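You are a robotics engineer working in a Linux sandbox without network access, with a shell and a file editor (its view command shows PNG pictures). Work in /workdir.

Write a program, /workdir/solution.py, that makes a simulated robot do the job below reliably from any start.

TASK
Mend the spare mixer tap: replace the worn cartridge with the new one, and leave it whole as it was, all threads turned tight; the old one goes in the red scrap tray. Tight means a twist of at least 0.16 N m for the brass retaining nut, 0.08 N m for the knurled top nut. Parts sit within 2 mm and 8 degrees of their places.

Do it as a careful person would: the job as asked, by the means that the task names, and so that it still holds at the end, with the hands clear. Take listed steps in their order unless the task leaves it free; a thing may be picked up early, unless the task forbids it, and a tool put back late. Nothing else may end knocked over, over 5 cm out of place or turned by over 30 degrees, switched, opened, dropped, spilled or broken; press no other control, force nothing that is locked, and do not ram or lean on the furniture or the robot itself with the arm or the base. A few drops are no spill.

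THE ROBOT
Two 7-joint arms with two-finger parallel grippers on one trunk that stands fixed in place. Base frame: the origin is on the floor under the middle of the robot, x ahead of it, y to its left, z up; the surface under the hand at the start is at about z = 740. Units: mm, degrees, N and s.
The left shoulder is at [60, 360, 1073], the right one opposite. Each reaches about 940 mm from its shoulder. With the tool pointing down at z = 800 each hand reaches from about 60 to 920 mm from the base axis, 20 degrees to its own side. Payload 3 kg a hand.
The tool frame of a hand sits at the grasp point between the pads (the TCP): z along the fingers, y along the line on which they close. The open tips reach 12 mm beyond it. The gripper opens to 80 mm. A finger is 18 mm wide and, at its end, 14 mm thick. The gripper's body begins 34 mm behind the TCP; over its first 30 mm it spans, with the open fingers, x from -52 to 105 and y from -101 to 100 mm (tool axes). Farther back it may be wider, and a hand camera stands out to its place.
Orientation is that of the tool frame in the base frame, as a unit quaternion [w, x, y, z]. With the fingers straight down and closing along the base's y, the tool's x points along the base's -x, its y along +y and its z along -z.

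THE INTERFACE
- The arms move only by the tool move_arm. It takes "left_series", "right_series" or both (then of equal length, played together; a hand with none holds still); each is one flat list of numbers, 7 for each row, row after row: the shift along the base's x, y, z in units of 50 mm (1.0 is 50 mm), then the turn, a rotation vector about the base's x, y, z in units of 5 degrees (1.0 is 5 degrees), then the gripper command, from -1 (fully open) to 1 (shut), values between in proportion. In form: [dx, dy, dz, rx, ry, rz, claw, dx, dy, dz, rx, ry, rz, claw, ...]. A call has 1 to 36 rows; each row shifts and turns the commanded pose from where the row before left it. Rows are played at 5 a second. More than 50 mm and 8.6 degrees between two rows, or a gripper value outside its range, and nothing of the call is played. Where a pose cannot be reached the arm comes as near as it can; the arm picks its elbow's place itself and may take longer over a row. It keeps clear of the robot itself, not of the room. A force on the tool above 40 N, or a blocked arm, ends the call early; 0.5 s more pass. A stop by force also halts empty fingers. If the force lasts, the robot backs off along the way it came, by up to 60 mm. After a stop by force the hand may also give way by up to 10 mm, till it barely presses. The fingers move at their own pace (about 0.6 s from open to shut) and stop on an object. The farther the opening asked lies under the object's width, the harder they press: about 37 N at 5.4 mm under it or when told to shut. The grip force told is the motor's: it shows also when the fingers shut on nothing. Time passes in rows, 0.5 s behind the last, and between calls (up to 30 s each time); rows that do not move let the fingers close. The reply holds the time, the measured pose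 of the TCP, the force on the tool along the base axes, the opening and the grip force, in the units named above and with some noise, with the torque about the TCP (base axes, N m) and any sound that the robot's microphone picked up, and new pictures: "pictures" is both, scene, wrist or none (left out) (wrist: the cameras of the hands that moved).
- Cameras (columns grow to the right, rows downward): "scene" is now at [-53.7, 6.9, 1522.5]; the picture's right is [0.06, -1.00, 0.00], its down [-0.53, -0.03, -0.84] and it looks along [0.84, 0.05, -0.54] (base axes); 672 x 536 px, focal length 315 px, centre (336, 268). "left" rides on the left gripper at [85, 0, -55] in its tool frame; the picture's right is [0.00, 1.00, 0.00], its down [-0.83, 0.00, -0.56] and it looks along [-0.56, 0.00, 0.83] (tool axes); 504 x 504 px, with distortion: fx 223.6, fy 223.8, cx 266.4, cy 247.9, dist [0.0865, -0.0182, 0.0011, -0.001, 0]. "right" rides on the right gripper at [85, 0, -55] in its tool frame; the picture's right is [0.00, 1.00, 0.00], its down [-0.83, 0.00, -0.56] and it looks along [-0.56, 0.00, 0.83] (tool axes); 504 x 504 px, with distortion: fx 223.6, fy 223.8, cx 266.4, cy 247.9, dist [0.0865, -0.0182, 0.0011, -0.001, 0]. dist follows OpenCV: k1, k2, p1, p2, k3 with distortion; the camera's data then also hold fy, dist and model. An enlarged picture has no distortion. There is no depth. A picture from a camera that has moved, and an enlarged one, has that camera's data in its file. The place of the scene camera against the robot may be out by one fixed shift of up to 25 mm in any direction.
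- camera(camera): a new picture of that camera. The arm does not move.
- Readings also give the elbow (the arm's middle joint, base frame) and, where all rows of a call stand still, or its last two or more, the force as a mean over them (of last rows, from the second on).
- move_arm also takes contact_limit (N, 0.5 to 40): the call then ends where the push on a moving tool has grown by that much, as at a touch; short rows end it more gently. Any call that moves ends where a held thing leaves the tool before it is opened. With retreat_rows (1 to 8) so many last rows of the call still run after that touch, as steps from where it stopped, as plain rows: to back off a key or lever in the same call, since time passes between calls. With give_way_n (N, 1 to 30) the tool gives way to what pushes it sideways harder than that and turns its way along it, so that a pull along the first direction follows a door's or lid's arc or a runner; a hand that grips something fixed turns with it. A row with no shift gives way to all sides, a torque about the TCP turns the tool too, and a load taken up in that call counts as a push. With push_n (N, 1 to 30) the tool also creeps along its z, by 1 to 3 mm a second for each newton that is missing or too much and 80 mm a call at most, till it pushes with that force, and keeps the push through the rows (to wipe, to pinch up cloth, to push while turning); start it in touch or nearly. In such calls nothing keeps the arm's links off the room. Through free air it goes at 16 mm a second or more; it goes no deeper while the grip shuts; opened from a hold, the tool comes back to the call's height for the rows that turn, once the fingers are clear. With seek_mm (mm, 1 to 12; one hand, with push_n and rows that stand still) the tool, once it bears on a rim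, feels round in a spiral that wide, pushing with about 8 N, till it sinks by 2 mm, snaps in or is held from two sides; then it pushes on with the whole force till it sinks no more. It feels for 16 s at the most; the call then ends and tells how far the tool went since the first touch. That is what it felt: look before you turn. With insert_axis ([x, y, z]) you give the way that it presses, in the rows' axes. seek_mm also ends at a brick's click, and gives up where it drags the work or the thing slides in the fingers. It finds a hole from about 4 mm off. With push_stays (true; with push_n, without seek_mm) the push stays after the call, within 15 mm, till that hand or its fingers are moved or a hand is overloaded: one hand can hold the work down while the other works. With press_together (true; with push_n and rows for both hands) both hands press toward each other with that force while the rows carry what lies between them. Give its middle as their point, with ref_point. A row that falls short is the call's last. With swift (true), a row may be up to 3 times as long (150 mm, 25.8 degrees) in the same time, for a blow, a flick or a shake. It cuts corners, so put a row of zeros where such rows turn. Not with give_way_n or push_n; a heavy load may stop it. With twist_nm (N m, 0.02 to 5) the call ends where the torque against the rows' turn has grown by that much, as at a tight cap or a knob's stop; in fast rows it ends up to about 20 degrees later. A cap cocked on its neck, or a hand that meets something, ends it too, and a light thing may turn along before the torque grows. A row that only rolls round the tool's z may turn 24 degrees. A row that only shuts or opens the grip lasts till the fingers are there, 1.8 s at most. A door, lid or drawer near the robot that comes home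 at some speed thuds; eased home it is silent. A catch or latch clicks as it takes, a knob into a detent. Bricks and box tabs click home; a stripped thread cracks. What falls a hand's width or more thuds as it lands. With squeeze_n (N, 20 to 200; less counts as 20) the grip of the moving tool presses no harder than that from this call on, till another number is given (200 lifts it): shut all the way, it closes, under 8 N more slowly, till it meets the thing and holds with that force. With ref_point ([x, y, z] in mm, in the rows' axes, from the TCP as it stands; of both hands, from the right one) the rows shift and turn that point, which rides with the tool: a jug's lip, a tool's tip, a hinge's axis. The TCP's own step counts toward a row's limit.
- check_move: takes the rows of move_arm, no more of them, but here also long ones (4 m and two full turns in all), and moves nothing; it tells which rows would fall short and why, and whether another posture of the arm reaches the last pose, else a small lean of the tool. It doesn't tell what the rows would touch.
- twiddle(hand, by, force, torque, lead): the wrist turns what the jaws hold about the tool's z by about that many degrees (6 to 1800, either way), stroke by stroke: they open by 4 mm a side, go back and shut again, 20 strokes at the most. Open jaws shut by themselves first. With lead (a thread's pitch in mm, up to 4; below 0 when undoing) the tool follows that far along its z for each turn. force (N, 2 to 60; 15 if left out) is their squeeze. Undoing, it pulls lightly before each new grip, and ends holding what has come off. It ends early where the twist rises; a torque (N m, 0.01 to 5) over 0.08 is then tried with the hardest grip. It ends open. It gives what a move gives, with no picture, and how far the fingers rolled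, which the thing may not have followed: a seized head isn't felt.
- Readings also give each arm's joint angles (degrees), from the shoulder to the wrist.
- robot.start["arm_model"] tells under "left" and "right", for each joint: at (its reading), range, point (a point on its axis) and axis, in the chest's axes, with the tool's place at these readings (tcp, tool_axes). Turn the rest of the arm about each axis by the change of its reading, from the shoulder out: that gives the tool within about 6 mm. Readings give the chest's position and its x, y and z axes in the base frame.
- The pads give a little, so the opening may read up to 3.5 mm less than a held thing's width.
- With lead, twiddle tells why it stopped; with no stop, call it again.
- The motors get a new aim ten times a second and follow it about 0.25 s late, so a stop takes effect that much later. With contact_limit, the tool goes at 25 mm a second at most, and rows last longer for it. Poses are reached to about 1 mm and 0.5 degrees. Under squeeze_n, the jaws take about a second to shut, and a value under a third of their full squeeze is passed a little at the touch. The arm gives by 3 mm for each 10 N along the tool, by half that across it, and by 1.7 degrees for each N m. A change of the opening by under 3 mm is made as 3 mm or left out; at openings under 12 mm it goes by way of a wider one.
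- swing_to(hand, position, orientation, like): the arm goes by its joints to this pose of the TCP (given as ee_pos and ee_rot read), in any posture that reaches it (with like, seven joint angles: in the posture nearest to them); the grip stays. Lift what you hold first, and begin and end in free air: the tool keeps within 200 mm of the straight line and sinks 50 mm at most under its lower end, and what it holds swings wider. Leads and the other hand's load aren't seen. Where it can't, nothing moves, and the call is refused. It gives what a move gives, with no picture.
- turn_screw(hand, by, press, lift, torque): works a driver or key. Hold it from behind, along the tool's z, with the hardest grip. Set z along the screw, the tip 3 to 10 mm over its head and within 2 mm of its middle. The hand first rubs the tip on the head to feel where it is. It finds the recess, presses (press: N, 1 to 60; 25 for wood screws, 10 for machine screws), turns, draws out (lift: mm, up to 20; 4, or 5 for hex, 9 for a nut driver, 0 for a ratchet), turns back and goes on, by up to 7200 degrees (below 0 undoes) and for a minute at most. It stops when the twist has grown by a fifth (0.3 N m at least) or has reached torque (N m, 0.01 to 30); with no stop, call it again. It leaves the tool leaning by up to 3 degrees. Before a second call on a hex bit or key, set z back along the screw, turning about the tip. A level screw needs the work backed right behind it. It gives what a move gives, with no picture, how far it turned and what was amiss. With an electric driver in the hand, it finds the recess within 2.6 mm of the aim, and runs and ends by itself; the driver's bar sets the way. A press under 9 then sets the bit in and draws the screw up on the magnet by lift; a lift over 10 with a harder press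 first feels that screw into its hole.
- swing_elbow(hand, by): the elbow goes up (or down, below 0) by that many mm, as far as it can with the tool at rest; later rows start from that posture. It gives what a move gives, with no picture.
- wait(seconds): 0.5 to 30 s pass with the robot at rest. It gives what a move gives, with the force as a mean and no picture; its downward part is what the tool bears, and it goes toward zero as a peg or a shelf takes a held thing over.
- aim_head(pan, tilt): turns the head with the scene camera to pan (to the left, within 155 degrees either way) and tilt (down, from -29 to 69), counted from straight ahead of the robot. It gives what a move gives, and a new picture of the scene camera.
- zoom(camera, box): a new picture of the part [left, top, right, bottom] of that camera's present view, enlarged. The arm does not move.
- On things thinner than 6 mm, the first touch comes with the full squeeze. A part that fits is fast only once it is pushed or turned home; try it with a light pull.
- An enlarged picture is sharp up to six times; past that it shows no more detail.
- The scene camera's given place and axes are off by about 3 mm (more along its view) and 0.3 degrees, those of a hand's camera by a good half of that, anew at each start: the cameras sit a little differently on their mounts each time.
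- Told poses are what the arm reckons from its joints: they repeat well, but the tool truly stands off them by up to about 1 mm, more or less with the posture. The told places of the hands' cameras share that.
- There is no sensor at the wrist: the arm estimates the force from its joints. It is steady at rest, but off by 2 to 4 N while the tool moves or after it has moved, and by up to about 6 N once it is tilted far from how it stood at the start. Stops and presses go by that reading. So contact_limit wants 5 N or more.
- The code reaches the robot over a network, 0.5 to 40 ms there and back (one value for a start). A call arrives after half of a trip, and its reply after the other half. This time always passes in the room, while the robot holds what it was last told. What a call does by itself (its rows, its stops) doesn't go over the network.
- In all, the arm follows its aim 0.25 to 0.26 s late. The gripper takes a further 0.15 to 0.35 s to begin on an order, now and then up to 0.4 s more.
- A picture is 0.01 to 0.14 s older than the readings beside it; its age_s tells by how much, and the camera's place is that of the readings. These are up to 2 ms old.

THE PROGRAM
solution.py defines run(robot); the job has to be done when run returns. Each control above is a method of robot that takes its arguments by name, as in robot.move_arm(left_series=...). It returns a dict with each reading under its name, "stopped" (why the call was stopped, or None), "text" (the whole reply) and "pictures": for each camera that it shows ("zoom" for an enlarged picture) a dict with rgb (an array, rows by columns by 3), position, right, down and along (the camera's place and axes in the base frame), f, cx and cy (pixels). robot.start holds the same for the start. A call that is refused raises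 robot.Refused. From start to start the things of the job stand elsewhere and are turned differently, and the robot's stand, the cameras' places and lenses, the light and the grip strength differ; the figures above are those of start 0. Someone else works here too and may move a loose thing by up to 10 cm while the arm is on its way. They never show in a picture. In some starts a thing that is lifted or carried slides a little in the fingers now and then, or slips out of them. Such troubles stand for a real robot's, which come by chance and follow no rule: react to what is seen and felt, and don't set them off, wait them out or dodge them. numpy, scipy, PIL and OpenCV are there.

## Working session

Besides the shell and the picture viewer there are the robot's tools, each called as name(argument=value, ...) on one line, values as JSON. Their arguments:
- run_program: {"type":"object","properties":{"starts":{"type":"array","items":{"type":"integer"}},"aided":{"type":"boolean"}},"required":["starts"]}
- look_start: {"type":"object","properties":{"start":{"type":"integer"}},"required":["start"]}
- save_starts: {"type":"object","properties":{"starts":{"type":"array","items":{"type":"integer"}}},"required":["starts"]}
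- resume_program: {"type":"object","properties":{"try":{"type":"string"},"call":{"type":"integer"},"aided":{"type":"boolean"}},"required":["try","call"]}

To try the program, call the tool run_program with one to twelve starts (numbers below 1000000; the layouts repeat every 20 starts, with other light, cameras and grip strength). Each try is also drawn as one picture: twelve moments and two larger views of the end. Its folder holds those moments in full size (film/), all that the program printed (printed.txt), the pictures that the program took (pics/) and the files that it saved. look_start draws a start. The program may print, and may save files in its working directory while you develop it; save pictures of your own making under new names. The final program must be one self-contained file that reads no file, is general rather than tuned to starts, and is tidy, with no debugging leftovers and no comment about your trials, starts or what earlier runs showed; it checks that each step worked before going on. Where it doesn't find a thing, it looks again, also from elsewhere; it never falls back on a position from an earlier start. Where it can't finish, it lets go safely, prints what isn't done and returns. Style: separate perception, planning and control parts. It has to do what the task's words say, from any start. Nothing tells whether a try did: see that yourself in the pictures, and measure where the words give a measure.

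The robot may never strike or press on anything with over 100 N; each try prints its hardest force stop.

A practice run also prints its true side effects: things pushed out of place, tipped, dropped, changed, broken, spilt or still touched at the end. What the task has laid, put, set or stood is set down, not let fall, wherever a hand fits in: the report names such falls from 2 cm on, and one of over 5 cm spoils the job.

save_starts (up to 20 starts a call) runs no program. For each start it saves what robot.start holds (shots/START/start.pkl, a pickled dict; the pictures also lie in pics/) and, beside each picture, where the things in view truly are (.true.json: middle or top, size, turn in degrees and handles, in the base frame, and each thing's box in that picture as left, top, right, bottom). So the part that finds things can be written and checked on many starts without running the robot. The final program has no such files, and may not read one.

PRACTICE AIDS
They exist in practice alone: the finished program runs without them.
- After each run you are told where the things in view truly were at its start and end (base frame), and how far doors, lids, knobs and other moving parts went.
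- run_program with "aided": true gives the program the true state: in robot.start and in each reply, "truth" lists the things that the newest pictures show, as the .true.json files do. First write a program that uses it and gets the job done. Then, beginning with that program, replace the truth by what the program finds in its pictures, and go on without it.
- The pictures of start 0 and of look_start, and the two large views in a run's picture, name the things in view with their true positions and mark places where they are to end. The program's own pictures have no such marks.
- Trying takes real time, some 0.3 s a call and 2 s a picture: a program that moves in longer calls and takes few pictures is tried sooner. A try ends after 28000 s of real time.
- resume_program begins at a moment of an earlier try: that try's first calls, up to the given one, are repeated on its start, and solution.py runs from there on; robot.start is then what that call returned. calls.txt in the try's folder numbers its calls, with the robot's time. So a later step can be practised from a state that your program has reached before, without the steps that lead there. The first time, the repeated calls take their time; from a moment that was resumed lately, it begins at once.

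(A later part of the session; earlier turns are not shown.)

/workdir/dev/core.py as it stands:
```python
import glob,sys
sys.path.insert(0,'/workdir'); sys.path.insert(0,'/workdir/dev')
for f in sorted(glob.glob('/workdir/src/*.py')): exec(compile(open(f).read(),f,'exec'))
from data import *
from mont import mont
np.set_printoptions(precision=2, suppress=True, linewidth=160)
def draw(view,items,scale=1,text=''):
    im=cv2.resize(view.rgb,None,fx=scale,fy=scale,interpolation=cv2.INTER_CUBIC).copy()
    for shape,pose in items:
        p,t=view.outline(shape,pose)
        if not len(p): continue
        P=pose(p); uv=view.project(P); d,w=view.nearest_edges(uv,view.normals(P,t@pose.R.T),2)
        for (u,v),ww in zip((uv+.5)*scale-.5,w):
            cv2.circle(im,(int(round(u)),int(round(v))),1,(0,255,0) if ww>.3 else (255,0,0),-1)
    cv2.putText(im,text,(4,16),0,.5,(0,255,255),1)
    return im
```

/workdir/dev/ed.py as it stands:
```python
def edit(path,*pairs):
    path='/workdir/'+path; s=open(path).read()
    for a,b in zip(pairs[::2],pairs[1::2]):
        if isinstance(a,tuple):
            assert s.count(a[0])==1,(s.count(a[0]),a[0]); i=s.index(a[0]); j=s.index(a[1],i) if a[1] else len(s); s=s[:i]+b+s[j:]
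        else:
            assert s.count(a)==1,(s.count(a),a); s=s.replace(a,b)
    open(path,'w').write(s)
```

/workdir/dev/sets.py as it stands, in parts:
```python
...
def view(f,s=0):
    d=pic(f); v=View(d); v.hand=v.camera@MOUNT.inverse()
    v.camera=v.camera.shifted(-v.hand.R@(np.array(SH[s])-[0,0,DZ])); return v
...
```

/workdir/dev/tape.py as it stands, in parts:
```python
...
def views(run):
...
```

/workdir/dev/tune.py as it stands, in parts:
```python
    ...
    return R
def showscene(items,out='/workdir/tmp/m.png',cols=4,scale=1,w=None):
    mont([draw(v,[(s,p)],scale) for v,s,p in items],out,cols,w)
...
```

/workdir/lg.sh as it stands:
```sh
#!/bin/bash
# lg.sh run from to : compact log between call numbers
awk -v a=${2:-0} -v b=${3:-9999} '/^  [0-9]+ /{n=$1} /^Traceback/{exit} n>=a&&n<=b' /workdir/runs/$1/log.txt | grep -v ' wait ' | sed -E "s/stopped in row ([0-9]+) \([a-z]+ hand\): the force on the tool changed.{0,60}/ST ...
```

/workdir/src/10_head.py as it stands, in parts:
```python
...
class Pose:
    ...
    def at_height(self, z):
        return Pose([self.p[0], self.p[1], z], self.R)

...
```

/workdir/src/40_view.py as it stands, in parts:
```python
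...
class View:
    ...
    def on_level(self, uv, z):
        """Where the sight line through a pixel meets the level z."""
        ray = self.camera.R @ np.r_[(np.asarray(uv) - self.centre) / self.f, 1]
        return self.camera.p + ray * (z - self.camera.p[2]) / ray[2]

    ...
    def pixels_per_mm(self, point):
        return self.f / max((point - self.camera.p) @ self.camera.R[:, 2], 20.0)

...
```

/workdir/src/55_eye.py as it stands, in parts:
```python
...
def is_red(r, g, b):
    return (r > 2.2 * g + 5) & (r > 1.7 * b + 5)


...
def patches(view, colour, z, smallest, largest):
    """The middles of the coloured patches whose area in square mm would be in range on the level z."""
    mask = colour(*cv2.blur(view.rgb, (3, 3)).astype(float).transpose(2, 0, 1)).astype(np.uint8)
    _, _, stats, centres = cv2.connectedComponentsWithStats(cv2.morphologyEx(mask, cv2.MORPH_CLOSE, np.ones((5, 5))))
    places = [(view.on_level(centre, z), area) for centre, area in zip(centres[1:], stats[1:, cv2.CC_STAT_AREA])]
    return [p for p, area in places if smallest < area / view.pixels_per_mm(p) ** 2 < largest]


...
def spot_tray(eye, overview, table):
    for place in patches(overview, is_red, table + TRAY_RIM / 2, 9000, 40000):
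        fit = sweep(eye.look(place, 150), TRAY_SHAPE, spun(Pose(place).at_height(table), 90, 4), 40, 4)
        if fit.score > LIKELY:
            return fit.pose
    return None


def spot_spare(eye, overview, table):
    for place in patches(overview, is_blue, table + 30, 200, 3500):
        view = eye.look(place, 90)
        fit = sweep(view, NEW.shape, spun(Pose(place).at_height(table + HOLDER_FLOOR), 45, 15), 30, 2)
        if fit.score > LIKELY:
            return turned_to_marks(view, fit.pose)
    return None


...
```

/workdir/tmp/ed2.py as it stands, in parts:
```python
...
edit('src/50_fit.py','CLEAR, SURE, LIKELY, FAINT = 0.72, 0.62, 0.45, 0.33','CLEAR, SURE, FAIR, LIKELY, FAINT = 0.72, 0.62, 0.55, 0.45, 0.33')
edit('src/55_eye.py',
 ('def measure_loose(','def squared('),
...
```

run_program(starts=[0,2,4,6,8,20,22,24,25,29,47,63], aided=true)

```text
start 0: the program ran to its end; ended at 573 s after 353 calls; force stops 1, the hardest at 40 N; side effects: none; picture: runs/049_start0/film.png
truly, at the start (base frame, mm): spare mixer tap middle [813.0, 119.0, 803.0], turned -93.0 degrees; new cartridge middle [839.0, 378.0, 785.0], turned -93.0 degrees; tap lever middle [792.0, 120.0, 897.0], turned -93.0 degrees; dome cover middle [824.0, 118.0, 877.0], turned -93.0 degrees; knurled top nut middle [824.0, 118.0, 907.0], turned -93.0 degrees; red scrap tray top [823.0, -185.0, 743.0], turned -68.0 degrees
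truly, at the end (base frame, mm): spare mixer tap middle [813.0, 119.0, 803.0], turned -95.0 degrees; new cartridge middle [824.0, 119.0, 867.0], turned -91.0 degrees; tap lever middle [792.0, 120.0, 897.0], turned -93.0 degrees; dome cover middle [824.0, 118.0, 877.0], turned -87.0 degrees; knurled top nut middle [824.0, 118.0, 907.0], turned -93.0 degrees; worn cartridge middle [816.0, -174.0, 784.0], turned -125.0 degrees; red scrap tray top [823.0, -185.0, 743.0], turned -68.0 degrees
The tap is mended, and the worn cartridge is in the scrap tray.

start 2: the program ran to its end; ended at 626 s after 400 calls; force stops 0; side effects: none; picture: runs/049_start2/film.png
truly, at the start (base frame, mm): spare mixer tap middle [799.0, 135.0, 813.0], turned -92.0 degrees; new cartridge middle [824.0, 402.0, 795.0], turned -81.0 degrees; tap lever middle [778.0, 136.0, 907.0], turned -92.0 degrees; dome cover middle [810.0, 135.0, 887.0], turned -92.0 degrees; knurled top nut middle [810.0, 135.0, 917.0], turned -92.0 degrees; red scrap tray top [806.0, -174.0, 753.0], turned -99.0 degrees; scrap tray middle [806.0, -174.0, 762.0], turned -99.0 degrees
truly, at the end (base frame, mm): spare mixer tap middle [799.0, 135.0, 813.0], turned -92.0 degrees; new cartridge middle [810.0, 135.0, 877.0], turned -89.0 degrees; tap lever middle [777.0, 135.0, 907.0], turned -90.0 degrees; dome cover middle [810.0, 135.0, 887.0], turned -92.0 degrees; knurled top nut middle [810.0, 135.0, 917.0], turned -86.0 degrees; worn cartridge middle [777.0, -207.0, 795.0], turned -97.0 degrees; red scrap tray top [806.0, -174.0, 753.0], turned -99.0 degrees
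Setback: the scrap tray is not to be seen
Setback: the scrap tray is not to be seen
Setback: the scrap tray is not to be seen
The tap is mended, and the worn cartridge is in the scrap tray.

start 4: the program ran to its end; ended at 560 s after 351 calls; force stops 0; side effects: none; picture: runs/049_start4/film.png
truly, at the start (base frame, mm): spare mixer tap middle [812.0, 121.0, 794.0], turned -95.0 degrees; new cartridge middle [844.0, 381.0, 776.0], turned -92.0 degrees; tap lever middle [791.0, 123.0, 887.0], turned -95.0 degrees; dome cover middle [823.0, 120.0, 867.0], turned -95.0 degrees; knurled top nut middle [823.0, 120.0, 898.0], turned -95.0 degrees; red scrap tray top [811.0, -179.0, 734.0], turned -113.0 degrees; scrap tray middle [811.0, -179.0, 742.0], turned -113.0 degrees
truly, at the end (base frame, mm): spare mixer tap middle [812.0, 121.0, 794.0], turned -95.0 degrees; new cartridge middle [823.0, 120.0, 857.0], turned -92.0 degrees; tap lever middle [791.0, 122.0, 887.0], turned -94.0 degrees; dome cover middle [823.0, 120.0, 867.0], turned -83.0 degrees; knurled top nut middle [823.0, 120.0, 898.0], turned -83.0 degrees; worn cartridge middle [832.0, -151.0, 774.0], turned -122.0 degrees; red scrap tray top [811.0, -179.0, 734.0], turned -113.0 degrees
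The tap is mended, and the worn cartridge is in the scrap tray.

start 6: the program ran to its end; ended at 587 s after 374 calls; force stops 0; side effects: none; picture: runs/049_start6/film.png
truly, at the start (base frame, mm): spare mixer tap middle [741.0, 75.0, 802.0], turned -90.0 degrees; new cartridge middle [754.0, 346.0, 784.0], turned -84.0 degrees; tap lever middle [720.0, 75.0, 895.0], turned -90.0 degrees; dome cover middle [753.0, 75.0, 875.0], turned -90.0 degrees; knurled top nut middle [753.0, 75.0, 905.0], turned -90.0 degrees; red scrap tray top [778.0, -212.0, 742.0], turned -95.0 degrees; spares tray middle [754.0, 346.0, 747.0], turned -84.0 degrees
truly, at the end (base frame, mm): spare mixer tap middle [741.0, 76.0, 802.0], turned -90.0 degrees; new cartridge middle [752.0, 76.0, 865.0], turned -87.0 degrees; tap lever middle [720.0, 75.0, 895.0], turned -89.0 degrees; dome cover middle [752.0, 76.0, 875.0], turned -88.0 degrees; knurled top nut middle [752.0, 76.0, 905.0], turned -86.0 degrees; worn cartridge middle [781.0, -189.0, 782.0], turned -129.0 degrees; red scrap tray top [778.0, -212.0, 742.0], turned -95.0 degrees
Setback: the dome cover is not where it was
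The tap is mended, and the worn cartridge is in the scrap tray.

start 8: the program ran to its end; ended at 714 s after 497 calls; force stops 2, the hardest at 40 N; side effects: none; picture: runs/049_start8/film.png
truly, at the start (base frame, mm): spare mixer tap middle [687.0, 71.0, 809.0], turned -92.0 degrees; new cartridge middle [711.0, 342.0, 791.0], turned -88.0 degrees; tap lever middle [666.0, 72.0, 902.0], turned -92.0 degrees; dome cover middle [698.0, 71.0, 882.0], turned -92.0 degrees; knurled top nut middle [698.0, 71.0, 913.0], turned -92.0 degrees; red scrap tray top [703.0, -237.0, 749.0], turned -105.0 degrees; spares tray middle [711.0, 342.0, 754.0], turned -88.0 degrees; scrap tray middle [703.0, -237.0, 758.0], turned -105.0 degrees
truly, at the end (base frame, mm): spare mixer tap middle [687.0, 71.0, 809.0], turned -92.0 degrees; new cartridge middle [698.0, 71.0, 872.0], turned -96.0 degrees; tap lever middle [666.0, 75.0, 903.0], turned -97.0 degrees; dome cover middle [698.0, 71.0, 882.0], turned -93.0 degrees; knurled top nut middle [698.0, 71.0, 913.0], turned -70.0 degrees; worn cartridge middle [669.0, -268.0, 790.0], turned -92.0 degrees; red scrap tray top [703.0, -237.0, 749.0], turned -105.0 degrees
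Setback: the scrap tray is not to be seen
Setback: the scrap tray is not to be seen
Setback: the scrap tray is not to be seen
Setback: row 1 steps farther than a row can; nothing moved
Setback: the left arm was stopped in row 2 (left hand): the force on the tool passed its limit at 40 N (the readings are from after the stop); the commanded pose is now the measured one
The tap is mended, and the worn cartridge is in the scrap tray.

start 20: the program ran to its end; ended at 599 s after 368 calls; force stops 0; side effects: none; picture: runs/049_start20/film.png
truly, at the start (base frame, mm): spare mixer tap middle [813.0, 119.0, 805.0], turned -93.0 degrees; new cartridge middle [839.0, 378.0, 787.0], turned -93.0 degrees; tap lever middle [792.0, 120.0, 899.0], turned -93.0 degrees; dome cover middle [824.0, 118.0, 878.0], turned -93.0 degrees; knurled top nut middle [824.0, 118.0, 909.0], turned -93.0 degrees; red scrap tray top [823.0, -185.0, 745.0], turned -68.0 degrees
truly, at the end (base frame, mm): spare mixer tap middle [813.0, 119.0, 805.0], turned -93.0 degrees; new cartridge middle [824.0, 119.0, 869.0], turned -90.0 degrees; tap lever middle [792.0, 120.0, 899.0], turned -92.0 degrees; dome cover middle [824.0, 119.0, 878.0], turned -92.0 degrees; knurled top nut middle [824.0, 119.0, 909.0], turned -79.0 degrees; worn cartridge middle [813.0, -174.0, 786.0], turned -124.0 degrees; red scrap tray top [823.0, -185.0, 745.0], turned -68.0 degrees
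Setback: the lever slipped out of the fingers
The tap is mended, and the worn cartridge is in the scrap tray.

start 22: the program ran to its end; ended at 593 s after 374 calls; force stops 0; side effects: none; picture: runs/049_start22/film.png
truly, at the start (base frame, mm): spare mixer tap middle [799.0, 135.0, 805.0], turned -92.0 degrees; new cartridge middle [824.0, 402.0, 787.0], turned -81.0 degrees; tap lever middle [778.0, 136.0, 899.0], turned -92.0 degrees; dome cover middle [810.0, 135.0, 878.0], turned -92.0 degrees; knurled top nut middle [810.0, 135.0, 909.0], turned -92.0 degrees; red scrap tray top [806.0, -174.0, 745.0], turned -99.0 degrees; scrap tray middle [806.0, -174.0, 754.0], turned -99.0 degrees; spares tray middle [824.0, 402.0, 750.0], turned -81.0 degrees
truly, at the end (base frame, mm): spare mixer tap middle [799.0, 135.0, 805.0], turned -92.0 degrees; new cartridge middle [809.0, 135.0, 868.0], turned -89.0 degrees; tap lever middle [777.0, 135.0, 899.0], turned -90.0 degrees; dome cover middle [810.0, 135.0, 878.0], turned -93.0 degrees; knurled top nut middle [810.0, 135.0, 909.0], turned -101.0 degrees; worn cartridge middle [810.0, -146.0, 786.0], turned -122.0 degrees; red scrap tray top [806.0, -174.0, 745.0], turned -99.0 degrees
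Setback: the scrap tray is not to be seen
Setback: the scrap tray is not to be seen
The tap is mended, and the worn cartridge is in the scrap tray.

start 24: the program ran to its end; ended at 559 s after 351 calls; force stops 0; side effects: none; picture: runs/049_start24/film.png
truly, at the start (base frame, mm): spare mixer tap middle [812.0, 121.0, 796.0], turned -95.0 degrees; new cartridge middle [844.0, 381.0, 778.0], turned -92.0 degrees; tap lever middle [791.0, 123.0, 889.0], turned -95.0 degrees; dome cover middle [823.0, 120.0, 869.0], turned -95.0 degrees; knurled top nut middle [823.0, 120.0, 899.0], turned -95.0 degrees; red scrap tray top [811.0, -179.0, 736.0], turned -113.0 degrees; scrap tray middle [811.0, -179.0, 744.0], turned -113.0 degrees
truly, at the end (base frame, mm): spare mixer tap middle [812.0, 121.0, 796.0], turned -95.0 degrees; new cartridge middle [823.0, 120.0, 859.0], turned -92.0 degrees; tap lever middle [791.0, 123.0, 889.0], turned -94.0 degrees; dome cover middle [823.0, 120.0, 869.0], turned -100.0 degrees; knurled top nut middle [823.0, 120.0, 899.0], turned -96.0 degrees; worn cartridge middle [831.0, -153.0, 776.0], turned -122.0 degrees; red scrap tray top [811.0, -179.0, 736.0], turned -113.0 degrees
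The tap is mended, and the worn cartridge is in the scrap tray.

start 25: the program ran to its end; ended at 589 s after 366 calls; force stops 0; side effects: none; picture: runs/049_start25/film.png
truly, at the start (base frame, mm): spare mixer tap middle [804.0, 114.0, 809.0], turned -92.0 degrees; new cartridge middle [819.0, 380.0, 791.0], turned -89.0 degrees; tap lever middle [783.0, 115.0, 903.0], turned -92.0 degrees; dome cover middle [815.0, 114.0, 883.0], turned -92.0 degrees; knurled top nut middle [815.0, 114.0, 913.0], turned -92.0 degrees; red scrap tray top [829.0, -186.0, 749.0], turned -83.0 degrees
truly, at the end (base frame, mm): spare mixer tap middle [804.0, 114.0, 809.0], turned -91.0 degrees; new cartridge middle [815.0, 114.0, 873.0], turned -88.0 degrees; tap lever middle [783.0, 114.0, 903.0], turned -90.0 degrees; dome cover middle [815.0, 114.0, 883.0], turned -92.0 degrees; knurled top nut middle [815.0, 114.0, 913.0], turned -94.0 degrees; worn cartridge middle [810.0, -215.0, 791.0], turned -92.0 degrees; red scrap tray top [829.0, -186.0, 749.0], turned -83.0 degrees
The tap is mended, and the worn cartridge is in the scrap tray.

start 29: the program ran to its end; ended at 558 s after 350 calls; force stops 0; side effects: none; picture: runs/049_start29/film.png
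truly, at the start (base frame, mm): spare mixer tap middle [691.0, 305.0, 798.0], turned -85.0 degrees; new cartridge middle [682.0, 577.0, 780.0], turned -76.0 degrees; tap lever middle [670.0, 303.0, 891.0], turned -85.0 degrees; dome cover middle [703.0, 305.0, 871.0], turned -85.0 degrees; knurled top nut middle [703.0, 305.0, 901.0], turned -85.0 degrees; red scrap tray top [749.0, 7.0, 738.0], turned -92.0 degrees; scrap tray middle [749.0, 7.0, 746.0], turned -92.0 degrees
truly, at the end (base frame, mm): spare mixer tap middle [692.0, 305.0, 798.0], turned -85.0 degrees; new cartridge middle [703.0, 306.0, 861.0], turned -82.0 degrees; tap lever middle [670.0, 303.0, 891.0], turned -85.0 degrees; dome cover middle [703.0, 306.0, 871.0], turned -86.0 degrees; knurled top nut middle [703.0, 306.0, 901.0], turned -82.0 degrees; worn cartridge middle [728.0, 46.0, 779.0], turned -85.0 degrees; red scrap tray top [749.0, 7.0, 738.0], turned -92.0 degrees
The tap is mended, and the worn cartridge is in the scrap tray.

start 47: the program ran to its end; ended at 633 s after 418 calls; force stops 3, the hardest at 40 N; side effects: none; picture: runs/049_start47/film.png
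truly, at the start (base frame, mm): spare mixer tap middle [673.0, 99.0, 802.0], turned -91.0 degrees; new cartridge middle [692.0, 387.0, 784.0], turned -87.0 degrees; tap lever middle [652.0, 100.0, 895.0], turned -91.0 degrees; dome cover middle [684.0, 99.0, 875.0], turned -91.0 degrees; knurled top nut middle [684.0, 99.0, 906.0], turned -91.0 degrees; red scrap tray top [699.0, -193.0, 742.0], turned -95.0 degrees; scrap tray middle [699.0, -193.0, 751.0], turned -95.0 degrees
truly, at the end (base frame, mm): spare mixer tap middle [673.0, 99.0, 802.0], turned -90.0 degrees; new cartridge middle [684.0, 99.0, 865.0], turned -93.0 degrees; tap lever middle [651.0, 101.0, 895.0], turned -94.0 degrees; dome cover middle [684.0, 99.0, 875.0], turned -90.0 degrees; knurled top nut middle [684.0, 99.0, 906.0], turned -91.0 degrees; worn cartridge middle [673.0, -153.0, 783.0], turned -92.0 degrees; red scrap tray top [699.0, -193.0, 742.0], turned -95.0 degrees; spares tray middle [692.0, 387.0, 747.0], turned -87.0 degrees
Setback: the left arm was stopped in row 1 (left hand): the force on the tool passed its limit at 40 N (the readings are from after the stop); the commanded pose is now the measured one
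Setback: the brass nut does not go on
The tap is mended, and the worn cartridge is in the scrap tray.

start 63: the program ran to its end; ended at 553 s after 342 calls; force stops 0; side effects: none; picture: runs/049_start63/film.png
truly, at the start (base frame, mm): spare mixer tap middle [734.0, 190.0, 809.0], turned -91.0 degrees; new cartridge middle [747.0, 453.0, 791.0], turned -90.0 degrees; tap lever middle [713.0, 190.0, 902.0], turned -91.0 degrees; dome cover middle [745.0, 189.0, 882.0], turned -91.0 degrees; knurled top nut middle [745.0, 189.0, 912.0], turned -91.0 degrees; red scrap tray top [750.0, -121.0, 749.0], turned -72.0 degrees; scrap tray middle [750.0, -121.0, 757.0], turned -72.0 degrees; spares tray middle [747.0, 453.0, 754.0], turned -90.0 degrees
truly, at the end (base frame, mm): spare mixer tap middle [734.0, 190.0, 809.0], turned -91.0 degrees; new cartridge middle [745.0, 190.0, 872.0], turned -88.0 degrees; tap lever middle [712.0, 190.0, 902.0], turned -90.0 degrees; dome cover middle [745.0, 190.0, 882.0], turned -91.0 degrees; knurled top nut middle [745.0, 190.0, 912.0], turned -91.0 degrees; worn cartridge middle [711.0, -92.0, 789.0], turned -91.0 degrees; red scrap tray top [750.0, -121.0, 749.0], turned -72.0 degrees
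The tap is mended, and the worn cartridge is in the scrap tray.
```

```bash
cd /workdir && grep -h 'spot_tray' runs/049_start{2,8,22,0,4}/log.txt | cut -c1-110 | head -60; n=$(grep -n '> find_tray' runs/049_start8/log.txt | head -1 | cut -d: -f1); sed -n "$n,$((n+14))p" runs/049_start8/log.txt | cut -c1-120
```

```text
    #12 sweep<spot_tray score 0.89 [ 804.38 -174.22  749.42] yaw 81.1 tilt 0.0 (47 guesses 0.1s)
    #182 sweep<spot_tray score 0.91 [ 804.96 -173.52  748.73] yaw 81.1 tilt 0.0 (47 guesses 0.2s)
    #195 sweep<spot_tray score 0.94 [ 805.14 -173.32  748.73] yaw 81.1 tilt 0.0 (47 guesses 0.2s)
    #12 sweep<spot_tray score 0.94 [ 700.5  -236.95  745.44] yaw 74.9 tilt 0.0 (47 guesses 0.1s)
    #185 sweep<spot_tray score 0.78 [ 701.54 -236.87  744.31] yaw 74.9 tilt 0.0 (47 guesses 0.2s)
    #199 sweep<spot_tray score 0.82 [ 701.84 -237.2   744.31] yaw 74.8 tilt 0.0 (47 guesses 0.2s)
    #12 sweep<spot_tray score 0.75 [ 807.17 -174.18  740.01] yaw 81.1 tilt 0.0 (47 guesses 0.1s)
    #151 sweep<spot_tray score 0.71 [ 803.36 -172.53  740.09] yaw 80.9 tilt 0.0 (47 guesses 0.1s)
    #164 sweep<spot_tray score 0.70 [ 806.16 -173.58  740.09] yaw 80.8 tilt 0.0 (47 guesses 0.1s)
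    #12 sweep<spot_tray score 0.92 [ 823.55 -184.19  739.74] yaw -68.4 tilt 0.0 (47 guesses 0.1s)
    #127 sweep<spot_tray score 0.85 [ 822.55 -183.13  738.9 ] yaw -68.4 tilt 0.0 (47 guesses 0.2s)
    #142 sweep<spot_tray score 0.88 [ 823.16 -184.17  738.9 ] yaw -68.1 tilt 0.0 (47 guesses 0.1s)
    #12 sweep<spot_tray score 0.80 [ 809.75 -178.78  729.67] yaw 67.5 tilt 0.0 (47 guesses 0.1s)
    #132 sweep<spot_tray score 0.80 [ 811.37 -178.23  728.91] yaw 67.0 tilt 0.0 (47 guesses 0.2s)
    #147 sweep<spot_tray score 0.81 [ 809.84 -179.88  728.91] yaw 67.2 tilt 0.0 (47 guesses 0.1s)
> find_tray left
  124 move l n10  t 228.3 [ 615.6 -201.9  948.6] yaw 0.1 tilt 0.4 q7 46.5 F [-1.4, -0.3, -0.2] Tz 0.06 w 24.8 g 35.1 
  125 wait l n0  t 229.3 [ 615.4 -201.6  949. ] yaw 0.1 tilt 0.3 q7 46.5 F [-1.0, -0.6, 0.7] Tz 0.01 w 24.8 g 34.8 
  127 move l n2  t 230.4 [ 643.3 -170.7  949.6] yaw 0.1 tilt 0.3 q7 43.4 F [-1.4, -1.1, -1.1] Tz -0.01 w 24.8 g 35.4 
  128 wait l n0  t 231.5 [ 643.3 -170.8  949.4] yaw 0.1 tilt 0.3 q7 43.4 F [-1.4, -1.3, -1.1] Tz -0.01 w 24.8 g 34.8 
  130 move r n7  t 233.6 [ 340.2 -699.7 1089.5] yaw 0.1 tilt 0.3 q7 -37.1 F [-0.9, 2.4, 0.6] Tz 0.27 w 66.1 g 0.0 
  131 move l n3  t 234.7 [ 584.2 -222.6  949.8] yaw 0.1 tilt 0.3 q7 49.5 F [0.0, -0.1, -1.3] Tz -0.01 w 24.8 g 35.6 
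  132 wait l n0  t 235.8 [ 584.  -222.8  949.6] yaw 0.1 tilt 0.3 q7 49.4 F [0.1, -0.3, -1.0] Tz 0.03 w 24.8 g 35.0 
! find_tray left the scrap tray is not to be seen
> free_hands 
  134 move r n1  t 236.9 [ 340.1 -699.7 1089.6] yaw 0.1 tilt 0.2 q7 -37.1 F [-1.0, 2.0, 0.7] Tz 0.15 w 79.9 g 0.0 
    #135 held_pose<check_load score 0.73 [ 583.94 -222.37  894.99] yaw 1.6 tilt 0.7 (1 guesses 0.1s)
   = held worn cartridge [-0.16  0.32 54.61] [ 0.12 -0.89  1.51]
> scrap worn cartridge
> find_tray left
```

```bash
cd /workdir && cat dev/tape.py; ls runs/049_start8/pics | sed -n '1,400p' | tr '\n' ' ' | cut -c1-300
```

```text
"""views of a recorded run, with the calibrated mounts"""
from tune import *
import pickle
class FakeArm(Arm):
    def __init__(s,side,reply): s.side=side; s.reply=reply; s.load=None
def views(run):
    T=pickle.load(open(f'/workdir/runs/{run}/tape.pkl','rb')); last=T[0]; V={}; mount={}
    for h in('left','right'):
        l=T[0]['pictures'][h]; mount[h]=FakeArm(h,T[0]).pose.inverse()@Pose(l['position'],np.array([l[a] for a in('right','down','along')]).T)
    for n,(name,k,r) in enumerate(T[1:],1):
        if name!='zoom':
            if 'clock' in r: last=r
            continue
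        h=k['camera']; a=FakeArm(h,last); z=dict(r['pictures']['zoom']); z['rgb']=cv2.imdecode(z['rgb'],1)
        v=View(z,a.pose@mount[h],Shape()); v.hand=a.pose; v.w=a.width; v.side=h; v.truth={t['name']:t for t in r.get('truth') or []}; v.n=n; V[n]=v
    for h in mount:
        vs=[v for v in V.values() if v.side==h]
        f=search(vs[:2],pads_shape(vs[0].w),[vs[0].hand],[7*X,7*Y,7*Z],SHIFTS,.8); m=f.pose.inverse()@vs[0].camera
        for v in vs: v.camera=v.hand@m; v.blocker=Shape().join(gripper_shape(v.w),v.hand)
    return V
000_left.json 000_left.png 000_right.json 000_right.png 000_scene.json 000_scene.png 003_zoom.json 003_zoom.png 004_zoom.json 004_zoom.png 005_zoom.json 005_zoom.png 008_zoom.json 008_zoom.png 009_zoom.json 009_zoom.png 011_zoom.json 011_zoom.png 012_zoom.json 012_zoom.png 013_zoom.json 013_zoom.png
```

```bash
cd /workdir/dev && head -12 tune.py && cat > t9.py <<'EOF'
from tape import *
V=views('049_start8'); ims=[]
for n in (126,129,133,184,198):
    v=V[n]; ims.append(v.rgb)
    print(n,patches(v,is_red,757,1500,40000))
cv2.imwrite('/workdir/tmp/m.png',cv2.resize(np.hstack(ims),None,fx=.7,fy=.7)[...,::-1])
EOF
python3 t9.py
```

```text
from core import *
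import core, builtins
from scipy.optimize import least_squares
class Tape:
    mode=None; log=[]; i=0
def taped(fn):
    def g(*a,**k):
        if Tape.mode=='play':
            Tape.i+=1; return Tape.log[Tape.i-1]
        r=fn(*a,**k)
        if Tape.mode=='rec': Tape.log.append(r)
        return r
126 [array([ 686.9 , -258.47,  757.  ])]
129 [array([ 695.91, -256.43,  757.  ])]
133 [array([ 681.87, -257.1 ,  757.  ])]
184 [array([ 687.68, -236.59,  757.  ])]
198 [array([ 696.9 , -233.14,  757.  ])]
```

View /workdir/tmp/m.png

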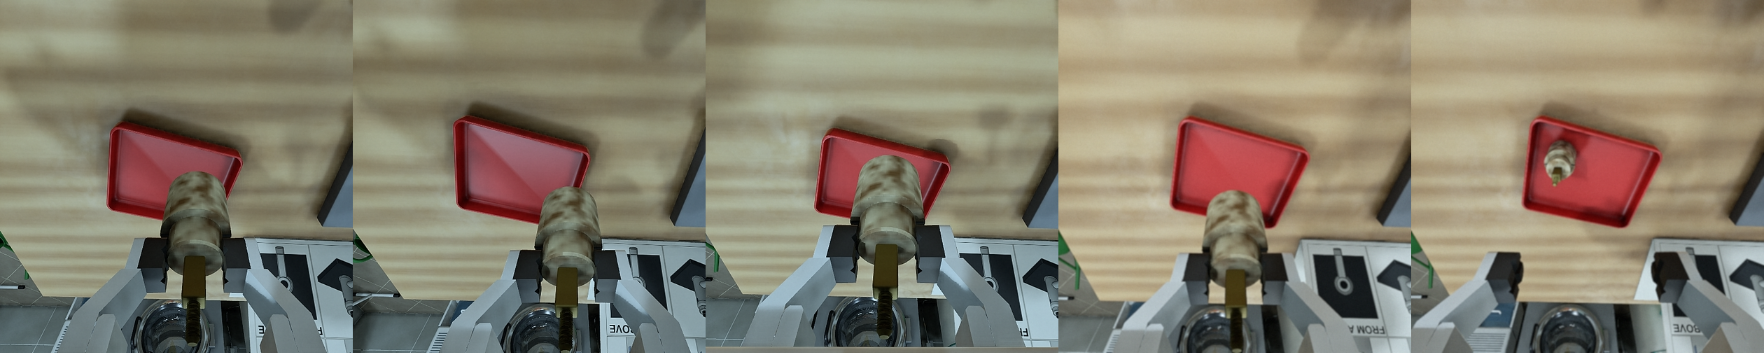

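```bash
cd /workdir/dev && cat > t9.py <<'EOF'
from tape import *
import glob
from multiprocessing import Pool
def red2(r,g,b): return ((r+8)*(b+8)>1.6*(g+8)**2)&(r>1.4*b+5)
def areas(view,colour,z,lo):
    mask = colour(*cv2.blur(view.rgb, (3, 3)).astype(float).transpose(2, 0, 1)).astype(np.uint8)
    _, _, stats, centres = cv2.connectedComponentsWithStats(cv2.morphologyEx(mask, cv2.MORPH_CLOSE, np.ones((5, 5))))
    places = [(view.on_level(centre, z), area) for centre, area in zip(centres[1:], stats[1:, cv2.CC_STAT_AREA])]
    return [round(a/view.pixels_per_mm(p)**2) for p,a in places if a/view.pixels_per_mm(p)**2>lo]
def one(run):
    V=views(run); l=[v for v in V.values() if v.side=='left'][2]; r=[v for v in V.values() if v.side=='right'][2]
    return run,areas(r,is_red,752,1500),areas(r,red2,752,1500),areas(l,red2,752,1500),'blue',areas(l,is_blue,770,100),[areas(V[n],red2,752,1500) for n in (126,129,133)] if run=='049_start8' else ''
runs=[r.split('/')[-1] for k in('032','036','049') for r in sorted(glob.glob(f'/workdir/runs/{k}_*'))]
for x in Pool(4).map(one,runs): print(*x)
EOF
python3 t9.py
```

```text
032_start21 [22137] [22213] [4480] blue [488, 253] 
032_start23 [22350] [22454] [3300] blue [534, 198] 
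032_start26 [20498] [20585] [] blue [355, 144] 
032_start27 [22917] [22930] [] blue [313, 164] 
032_start28 [21873] [21889] [2251] blue [264, 168] 
032_start4 [18727] [18696] [1920, 5686] blue [322] 
032_start40 [13080] [17261] [1595, 3464] blue [369, 151] 
032_start42 [20224] [20418] [1967] blue [457, 182] 
032_start5 [19102] [19944] [] blue [402, 180] 
032_start9 [7500] [18871] [20145] blue [160] 
036_start41 [21256] [21552] [5107] blue [472, 168] 
036_start43 [21680] [21847] [3425] blue [483, 153] 
036_start44 [19692] [19904] [1746, 5350] blue [502, 245] 
036_start45 [19515] [19490] [2002] blue [405, 194] 
036_start46 [20188] [20322] [] blue [327, 141] 
036_start47 [22544] [22741] [] blue [259, 100] 
036_start48 [22428] [23794] [1534] blue [331, 180] 
036_start49 [7024] [19007] [20119] blue [132] 
036_start60 [18422] [20090] [] blue [376] 
036_start62 [19276] [19637] [1926] blue [320] 
049_start0 [19300] [19355] [1542, 3245] blue [441, 199] 
049_start2 [20371] [20451] [1540] blue [424, 170] 
049_start20 [19326] [19557] [1616, 2518] blue [464, 221] 
049_start22 [19789] [20099] [2120] blue [521, 126, 269] 
049_start24 [18969] [19038] [2334, 5812] blue [424, 172] 
049_start25 [18136] [19549] [1623] blue [510, 309] 
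049_start29 [18723] [18987] [20144] blue [111] 
049_start4 [18707] [18679] [2080, 6074] blue [324] 
049_start47 [22533] [22747] [] blue [279, 101] 
049_start6 [20161] [20335] [] blue [334, 115] 
049_start63 [19932] [21786] [3666] blue [464, 165] 
049_start8 [22563] [23127] [1728] blue [509, 229, 278] [[13690], [14388], [9956]]
```

```bash
cd /workdir && cat > tmp/ed4.py <<'EOF'
import sys; sys.path.insert(0,'dev')
from ed import edit
edit('src/55_eye.py',
 'return (r > 2.2 * g + 5) & (r > 1.7 * b + 5)','return ((r + 8) * (b + 8) > 1.6 * (g + 8) ** 2) & (r > 1.4 * b + 5)',
 '9000, 40000','7000, 40000', '.at_height(table), 90, 4), 40, 4)','.at_height(table), 90, 4), 60, 4)',
 'table + 30, 200, 3500','table + 30, 90, 3500')
EOF
python3 tmp/ed4.py; for s in 8 47 0; do echo == $s; grep -v '^  [0-9]\|^    #' runs/049_start$s/log.txt | cut -c1-150 | sed -n '/install new/,/install dome/p' | grep -v 'grip left\|pick_up'; grep 'passed its limit' runs/049_start$s/log.txt | grep -v '!' | cut -c1-30; done
```

```text
== 8
> install new cartridge
   = held new cartridge [-0.13  0.32 55.4 ] [ 0.22 -0.34 -0.32]
   = put [-2.25  0.02 -0.9 ]
> free_hands 
> install new cartridge
> take_off new cartridge
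   = seat new cartridge [ 0.29 -0.02 86.88] yaw -3.3 tilt 1.3 tap [697.37  69.82 744.44] yaw -2.7 tilt 0.0
   = held new cartridge [ 0.52 -0.04 55.65] [-0.03 -0.11 -1.91]
   = put [-0.92  0.37 -1.32]
! install new cartridge the left arm was stopped in row 2 (left hand): the force on the tool passed its limit at 40 N (the readings are from after the
> free_hands 
> install new cartridge
> take_off new cartridge
   = seat new cartridge [-0.04  0.22 86.76] yaw 3.2 tilt 0.0 tap [697.52  69.91 744.47] yaw -2.7 tilt 0.0
   = held new cartridge [-0.14  0.06 55.06] [-0.   -0.23  0.16]
   = put [ 0.06 -0.03 -0.56]
   = seat new cartridge [-0.05 -0.06 86.3 ] yaw -3.3 tilt 0.0 tap [697.42  69.85 744.5 ] yaw -2.7 tilt 0.0
> install brass nut
   = held brass nut [ 0.24  0.02 21.11] [-0.23  0.15 -0.15]
   = put [ 0.25 -0.15  4.34]
   = seat brass nut [  0.01   0.01 122.86] yaw -0.8 tilt 0.0 tap [697.43  69.91 744.51] yaw -2.8 tilt 0.0
> install dome cover
  284 move l n4  t 411.7 [697.
  325 move l n30 {'contact_lim
== 47
> install new cartridge
   = held new cartridge [-0.98 -0.05 55.43] [ 0.   -0.06 -1.55]
   = put [-0.39  0.05 -1.05]
! install new cartridge the left arm was stopped in row 1 (left hand): the force on the tool passed its limit at 40 N (the readings are from after the
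> free_hands 
> install new cartridge
> take_off new cartridge
   = seat new cartridge [-0.25 -0.1  87.68] yaw 3.5 tilt 0.9 tap [684.05  99.44 737.34] yaw -1.3 tilt 0.0
   = held new cartridge [-0.95 -0.07 56.2 ] [-0.06  0.31 -1.04]
   = put [-0.33  0.44 -1.7 ]
   = seat new cartridge [-0.2   0.07 87.04] yaw -3.0 tilt 0.0 tap [684.05  99.51 737.49] yaw -1.3 tilt 0.0
> install brass nut
   = held brass nut [ 0.39  0.04 19.16] [ 0.   -0.22  0.2 ]
   = put [-0.21 -0.28  6.02]
! install brass nut the brass nut does not go on
> free_hands 
   = held brass nut [ 0.52  0.02 21.05] [ 0.01  0.09 -0.74]
> install brass nut
   = held brass nut [ 0.55  0.03 21.04] [ 0.01  0.11 -0.72]
   = put [-0.19  0.08  4.25]
   = seat brass nut [ -0.13  -0.16 122.66] yaw -3.2 tilt 0.0 tap [683.75  99.39 737.61] yaw -0.7 tilt 0.0
> install dome cover
  182 move l n30 {'contact_lim
  190 move l n4  t 292.8 [682.
  232 move l n30 {'contact_lim
== 0
> install new cartridge
   = held new cartridge [-0.87  0.21 54.81] [ 0.23 -0.47 -1.46]
   = put [ 0.05  0.43 -0.28]
   = seat new cartridge [-0.05  0.22 86.38] yaw 3.2 tilt 0.0 tap [824.4  118.53 739.26] yaw -3.7 tilt 0.0
> install brass nut
   = held brass nut [ 0.69  0.05 19.4 ] [-0.01  0.21 -0.18]
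   = put [-0.27  0.01  4.36]
   = seat brass nut [ -0.17  -0.07 123.09] yaw -2.6 tilt 0.0 tap [824.59 118.39 738.94] yaw -3.8 tilt 0.0
> install dome cover
  183 move l n1 {'contact_limi
```

```bash
cd /workdir && W=135 ./lg.sh 049_start8 228 246; echo; W=135 ./lg.sh 049_start8 272 285; echo; W=135 ./lg.sh 049_start47 176 191; echo;  W=135 ./lg.sh 049_start0 172 186
```

```text
 228 l n1 cl: 20 t 347.3 [696.9 69.9 902.6] yaw -2.3 tilt 0.5 q7 20.4 F [-0.2, -0.2, 15.5] Tz 0.21 w 24.8 g 35.3 
 229 l n1 cl: 20 t 348.1 [696.8 70. 899.8] yaw -2.3 tilt 0.5 q7 20.4 F [-0.4, -0.5, 15.5] Tz 0.26 w 24.8 g 35.0 
 230 l n1 cl: 20 t 348.8 [697.1 70. 897.8] yaw -2.3 tilt 0.5 q7 20.3 F [-0.4, -0.6, 15.8] Tz 0.16 w 24.8 g 35.0 
 231 l n1 cl: 20 t 349.5 [697. 70. 894.3] yaw -2.3 tilt 0.5 q7 20.3 F [-0.3, -0.5, 15.6] Tz 0.2 w 24.8 g 35.4 
 232 l n1 cl: 20 t 350.3 [697.1 70.1 891.9] yaw -2.3 tilt 0.5 q7 20.3 F [0.3, 0.0, 15.0] Tz 0.21 w 24.8 g 35.3 
 233 l n1 cl: 20 t 351.0 [697. 70.1 889.7] yaw -2.3 tilt 0.5 q7 20.3 F [-0.1, 0.1, 15.2] Tz 0.24 w 24.8 g 34.7 
 234 l n1 cl: 20 t 351.7 [697. 70.2 887.5] yaw -2.3 tilt 0.5 q7 20.3 F [-0.2, -0.6, 15.2] Tz 0.19 w 24.8 g 34.7 
 235 l n1 cl: 20 t 352.4 [697.3 69.7 886.1] yaw -2.2 tilt 0.5 q7 20.4 F [-0.8, 0.2, 17.6] Tz 0.23 w 24.8 g 35.0 
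 236 l n1 cl: 20 t 353.2 [697.3 69.7 886.1] yaw -2.2 tilt 0.5 q7 20.4 F [0.2, 0.2, 21.9] Tz 0.24 w 24.8 g 34.9 
 237 l n1 cl: 20 t 353.9 [697.3 69.6 886. ] yaw -2.2 tilt 0.5 q7 20.5 F [-1.4, 1.1, 25.4] Tz 0.21 w 24.8 g 35.2 
 238 l n1 cl: 20 t 354.6 [697.3 69.7 885.9] yaw -2.2 tilt 0.9 q7 20.4 F [1.5, -1.0, 27.9] Tz 0.24 w 24.8 g 35.0 
 239 l n30 cl: 20 t 360.1 [695.3 69.7 885.4] yaw -11.6 tilt 0.1 q7 12.3 F [-0.8, -0.7, 1.0] Tz 0.09 w 24.7 g 35.2 [STOPF 25
 = put [-2.25 0.02 -0.9 ]
> free_hands 
 240 r n1 t 361.3 [419.5 -420.3 1090.7] yaw -0.1 tilt 0.0 q7 -8.4 F [1.0, 2.6, -0.1] Tz 0.16 w 79.9 g 0.0 
 241 l n20 cl: 10 t 362.9 [695.3 69.7 885.4] yaw -11.6 tilt 0.1 q7 12.3 F [-1.3, -0.6, 0.1] Tz 0.07 w 24.7 g 35.3 [STOPF 5
 242 l n5 t 365.5 [697.9 70. 946.8] yaw -2.5 tilt 0.0 q7 20.8 F [0.1, 0.5, 0.1] Tz 0.08 w 40.7 g 0.0 
> install new cartridge
> take_off new cartridge
 243 l n2 t 366.6 [698.2 70.1 948. ] yaw -2.5 tilt 0.0 q7 20.8 F [0.1, 0.4, -0.6] Tz 0.0 w 65.5 g 0.0 
 #245 measure_stand<find_tap score 0.70 [697.4 69.91 744.54] yaw -2.6 tilt 0.0 
 #246 measure_neck<inspect score 0.65 [697.81 69.95 744.68] yaw -2.7 tilt 0.0 
 #246 fit_part<<genexpr> score 0.77 [696.79 69.85 831.17] yaw -6.0 tilt 0.0 
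 = seat new cartridge [0.29 -0.02 86.88] yaw -3.3 tilt 1.3 tap [697.37 69.82 744.44] yaw -2.7 tilt 0.0

 272 l n1 cl: 20 t 396.9 [697.9 70.3 893.7] yaw -0.7 tilt 0.6 q7 22.6 F [-0.8, 0.0, 15.4] Tz 0.14 w 24.8 g 35.0 
 273 l n1 cl: 20 t 397.6 [698. 70.2 890.4] yaw -0.7 tilt 0.5 q7 22.6 F [0.0, -0.5, 14.7] Tz 0.03 w 24.8 g 34.8 
 274 l n1 cl: 20 t 398.4 [697.6 70.4 888.3] yaw -0.7 tilt 0.6 q7 22.6 F [-0.7, -0.4, 15.0] Tz 0.04 w 24.8 g 34.6 
 275 l n1 cl: 20 t 399.1 [697.8 70.1 886.3] yaw -0.7 tilt 0.6 q7 22.6 F [-1.4, 0.5, 16.3] Tz 0.13 w 24.8 g 35.1 
 276 l n1 cl: 20 t 399.8 [697.9 70. 886.2] yaw -0.7 tilt 0.6 q7 22.6 F [-2.6, 1.0, 19.6] Tz 0.14 w 24.8 g 34.7 
 277 l n1 cl: 20 t 400.5 [697.9 69.8 886.1] yaw -0.7 tilt 0.9 q7 22.6 F [-0.9, -0.4, 23.9] Tz 0.15 w 24.8 g 34.7 
 278 l n1 cl: 20 t 401.3 [697.9 69.7 886. ] yaw -0.7 tilt 1.1 q7 22.6 F [1.3, -0.7, 26.7] Tz 0.15 w 24.8 g 34.9 
 279 l n1 cl: 20 t 402.0 [697.9 69.7 885.9] yaw -0.7 tilt 1.1 q7 22.6 F [0.9, -1.9, 28.5] Tz 0.13 w 24.8 g 35.2 
 280 l n30 cl: 20 t 408.6 [697.1 70.3 885.3] yaw -1.6 tilt 0.2 q7 21.8 F [-3.5, 1.8, 16.8] Tz -0.34 w 24.8 g 35.0 
 281 l n1 cl: 20 t 409.3 [697.1 70.3 885.3] yaw -1.5 tilt 0.2 q7 21.9 F [-2.6, 2.0, 19.5] Tz -0.37 w 24.7 g 34.6 
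 282 l n1 cl: 20 t 410.1 [697.1 70.3 885.3] yaw -1.5 tilt 0.3 q7 21.9 F [-4.1, 1.0, 24.1] Tz -0.38 w 24.7 g 34.7 
 283 l n1 cl: 20 t 410.8 [697. 70.3 885.3] yaw -1.5 tilt 0.4 q7 21.9 F [-3.3, 1.6, 29.3] Tz -0.35 w 24.7 g 34.8 
 284 l n4 t 411.7 [697. 70.2 885.4] yaw -1.3 tilt 0.3 q7 22.2 F [-2.6, -0.1, -1.0] Tz 0.09 w 24.7 g 34.9 [stopped in row 2 (left hand):
 = put [-0.92 0.37 -1.32]
! install new cartridge the left arm was stopped in row 2 (left hand): the force on the tool passed its limit at 40 N (the readings are
> free_hands 
 285 r n2 t 412.6 [419.4 -420.2 1090.6] yaw -0.1 tilt 0.0 q7 -8.4 F [-0.4, 2.3, 0.0] Tz 0.2 w 79.9 g 0.1 

 176 l n1 cl: 20 t 277.2 [682.3 99.9 880. ] yaw 0.3 tilt 0.6 q7 20.1 F [0.1, -0.4, 12.9] Tz 0.0 w 24.7 g 44.2 
 177 l n1 cl: 20 t 277.9 [682.7 99.9 879.2] yaw 0.3 tilt 0.6 q7 20.1 F [-0.9, 0.1, 15.9] Tz 0.02 w 24.7 g 44.3 
 178 l n1 cl: 20 t 278.6 [682.7 99.9 879.2] yaw 0.3 tilt 0.7 q7 20.1 F [0.1, 0.5, 18.9] Tz 0.0 w 24.7 g 44.0 
 179 l n1 cl: 20 t 279.4 [683. 99.8 879. ] yaw 0.3 tilt 0.8 q7 20.2 F [-1.5, 1.4, 24.0] Tz -0.03 w 24.8 g 43.8 
 180 l n1 cl: 20 t 280.1 [683. 99.8 879. ] yaw 0.5 tilt 1.0 q7 20.2 F [0.0, 0.0, 27.1] Tz 0.0 w 24.8 g 44.6 
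 181 l n1 cl: 20 t 280.8 [682.9 99.8 879. ] yaw 0.5 tilt 1.2 q7 20.2 F [2.5, -0.2, 28.1] Tz 0.01 w 24.8 g 43.6 
 182 l n30 cl: 20 t 287.2 [681. 100.4 878.3] yaw -5.8 tilt 0.3 q7 14.8 F [-2.9, 0.8, 1.5] Tz 0.07 w 24.4 g 43.6 [stopped in row 29 (lef
 183 l n1 cl: 20 t 287.9 [682.3 99.7 878.1] yaw -0.9 tilt 0.1 q7 19.2 F [-5.4, 3.0, 5.4] Tz -0.21 w 24.6 g 43.7 
 184 l n1 cl: 20 t 288.6 [682.4 99.7 878.1] yaw -0.5 tilt 0.1 q7 19.5 F [-6.8, 3.7, 9.1] Tz -0.17 w 24.6 g 43.9 
 185 l n1 cl: 20 t 289.4 [682.4 99.6 878.1] yaw -0.3 tilt 0.2 q7 19.6 F [-5.6, 3.4, 11.7] Tz -0.12 w 24.7 g 43.7 
 186 l n1 cl: 20 t 290.1 [682.5 99.6 878.1] yaw -0.3 tilt 0.3 q7 19.8 F [-4.2, 3.0, 16.4] Tz -0.14 w 24.7 g 44.1 
 187 l n1 cl: 20 t 290.8 [682.5 99.5 878.1] yaw -0.2 tilt 0.3 q7 19.8 F [-2.2, 3.5, 19.5] Tz 0.12 w 24.7 g 43.8 
 188 l n1 cl: 20 t 291.5 [682.7 99.5 878.1] yaw -0.2 tilt 0.3 q7 19.9 F [-1.7, -0.9, 23.9] Tz -0.22 w 24.7 g 44.3 
 189 l n1 cl: 20 t 292.3 [682.7 99.5 878.1] yaw -0.1 tilt 0.5 q7 20.0 F [-4.7, 3.6, 30.5] Tz 0.23 w 24.6 g 44.3 
 190 l n4 t 292.8 [682.7 99.5 878.1] yaw -0.1 tilt 0.3 q7 20.0 F [-4.4, 1.7, 1.1] Tz 0.04 w 24.6 g 44.6 [stopped in row 1 (left hand): 
 = put [-0.39 0.05 -1.05]
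! install new cartridge the left arm was stopped in row 1 (left hand): the force on the tool passed its limit at 40 N (the readings are
> free_hands 
 191 r n1 t 293.8 [419.9 -420.2 1090.1] yaw 0.0 tilt 0.4 q7 -4.0 F [0.2, -0.7, 1.2] Tz 0.0 w 80.0 g 0.1 

 172 l n1 cl: 20 t 284.8 [822.5 118.5 893.1] yaw -2.2 tilt 0.9 q7 15.4 F [2.2, 0.7, 12.6] Tz 0.45 w 24.8 g 37.6 
 173 l n1 cl: 20 t 285.5 [822.6 118.4 890.3] yaw -2.2 tilt 0.8 q7 15.5 F [2.2, 0.9, 11.9] Tz 0.3 w 24.8 g 37.1 
 174 l n1 cl: 20 t 286.2 [822.6 118.6 887.9] yaw -2.2 tilt 0.9 q7 15.4 F [2.7, -0.9, 12.0] Tz 0.49 w 24.8 g 36.3 
 175 l n1 cl: 20 t 286.9 [822.6 118.5 885.1] yaw -2.2 tilt 0.8 q7 15.5 F [1.6, 0.4, 11.5] Tz 0.53 w 24.8 g 37.1 
 176 l n1 cl: 20 t 287.6 [822.7 118.5 883. ] yaw -2.2 tilt 0.9 q7 15.4 F [1.6, -0.4, 12.7] Tz 0.39 w 24.8 g 37.6 
 177 l n1 cl: 20 t 288.4 [822.8 118.5 880.7] yaw -2.2 tilt 0.7 q7 15.5 F [1.2, 0.9, 13.3] Tz 0.44 w 24.8 g 36.7 
 178 l n1 cl: 20 t 289.1 [822.8 118.5 880.3] yaw -2.2 tilt 0.8 q7 15.4 F [1.4, -0.5, 15.2] Tz 0.42 w 24.8 g 36.7 
 179 l n1 cl: 20 t 289.8 [822.8 118.5 880.2] yaw -2.2 tilt 0.8 q7 15.4 F [-0.1, 0.1, 19.0] Tz 0.4 w 24.8 g 36.7 
 180 l n1 cl: 20 t 290.5 [823. 118.5 880.2] yaw -2.2 tilt 0.7 q7 15.5 F [2.3, 0.2, 21.1] Tz 0.45 w 24.8 g 37.1 
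 181 l n1 cl: 20 t 291.2 [823.3 118.2 880. ] yaw -2.3 tilt 0.9 q7 15.5 F [4.4, 1.3, 24.6] Tz 0.32 w 24.8 g 36.8 
 182 l n1 cl: 20 t 291.9 [823.2 118.2 880. ] yaw -2.3 tilt 0.9 q7 15.4 F [8.3, -3.2, 26.8] Tz 0.18 w 24.8 g 36.5 
 183 l n1 cl: 20 t 292.6 [823.4 118.2 880. ] yaw -2.3 tilt 0.6 q7 15.4 F [-2.2, 1.5, 1.0] Tz 0.25 w 24.8 g 36.9 [stopped in row 1 (left
 184 l n30 cl: 20 t 299.1 [823.4 118.7 880. ] yaw -2.9 tilt 0.8 q7 14.9 F [1.3, 0.4, -1.4] Tz -0.25 w 24.8 g 36.8 
 185 l n1 cl: 20 t 299.9 [823.5 118.6 880. ] yaw -2.3 tilt 0.5 q7 15.4 F [-1.8, 1.6, 5.0] Tz -0.2 w 24.8 g 37.4 
 186 l n1 cl: 20 t 300.6 [823.5 118.6 880. ] yaw -2.3 tilt 0.5 q7 15.4 F [-2.3, 1.5, 7.3] Tz -0.22 w 24.8 g 37.1 
```

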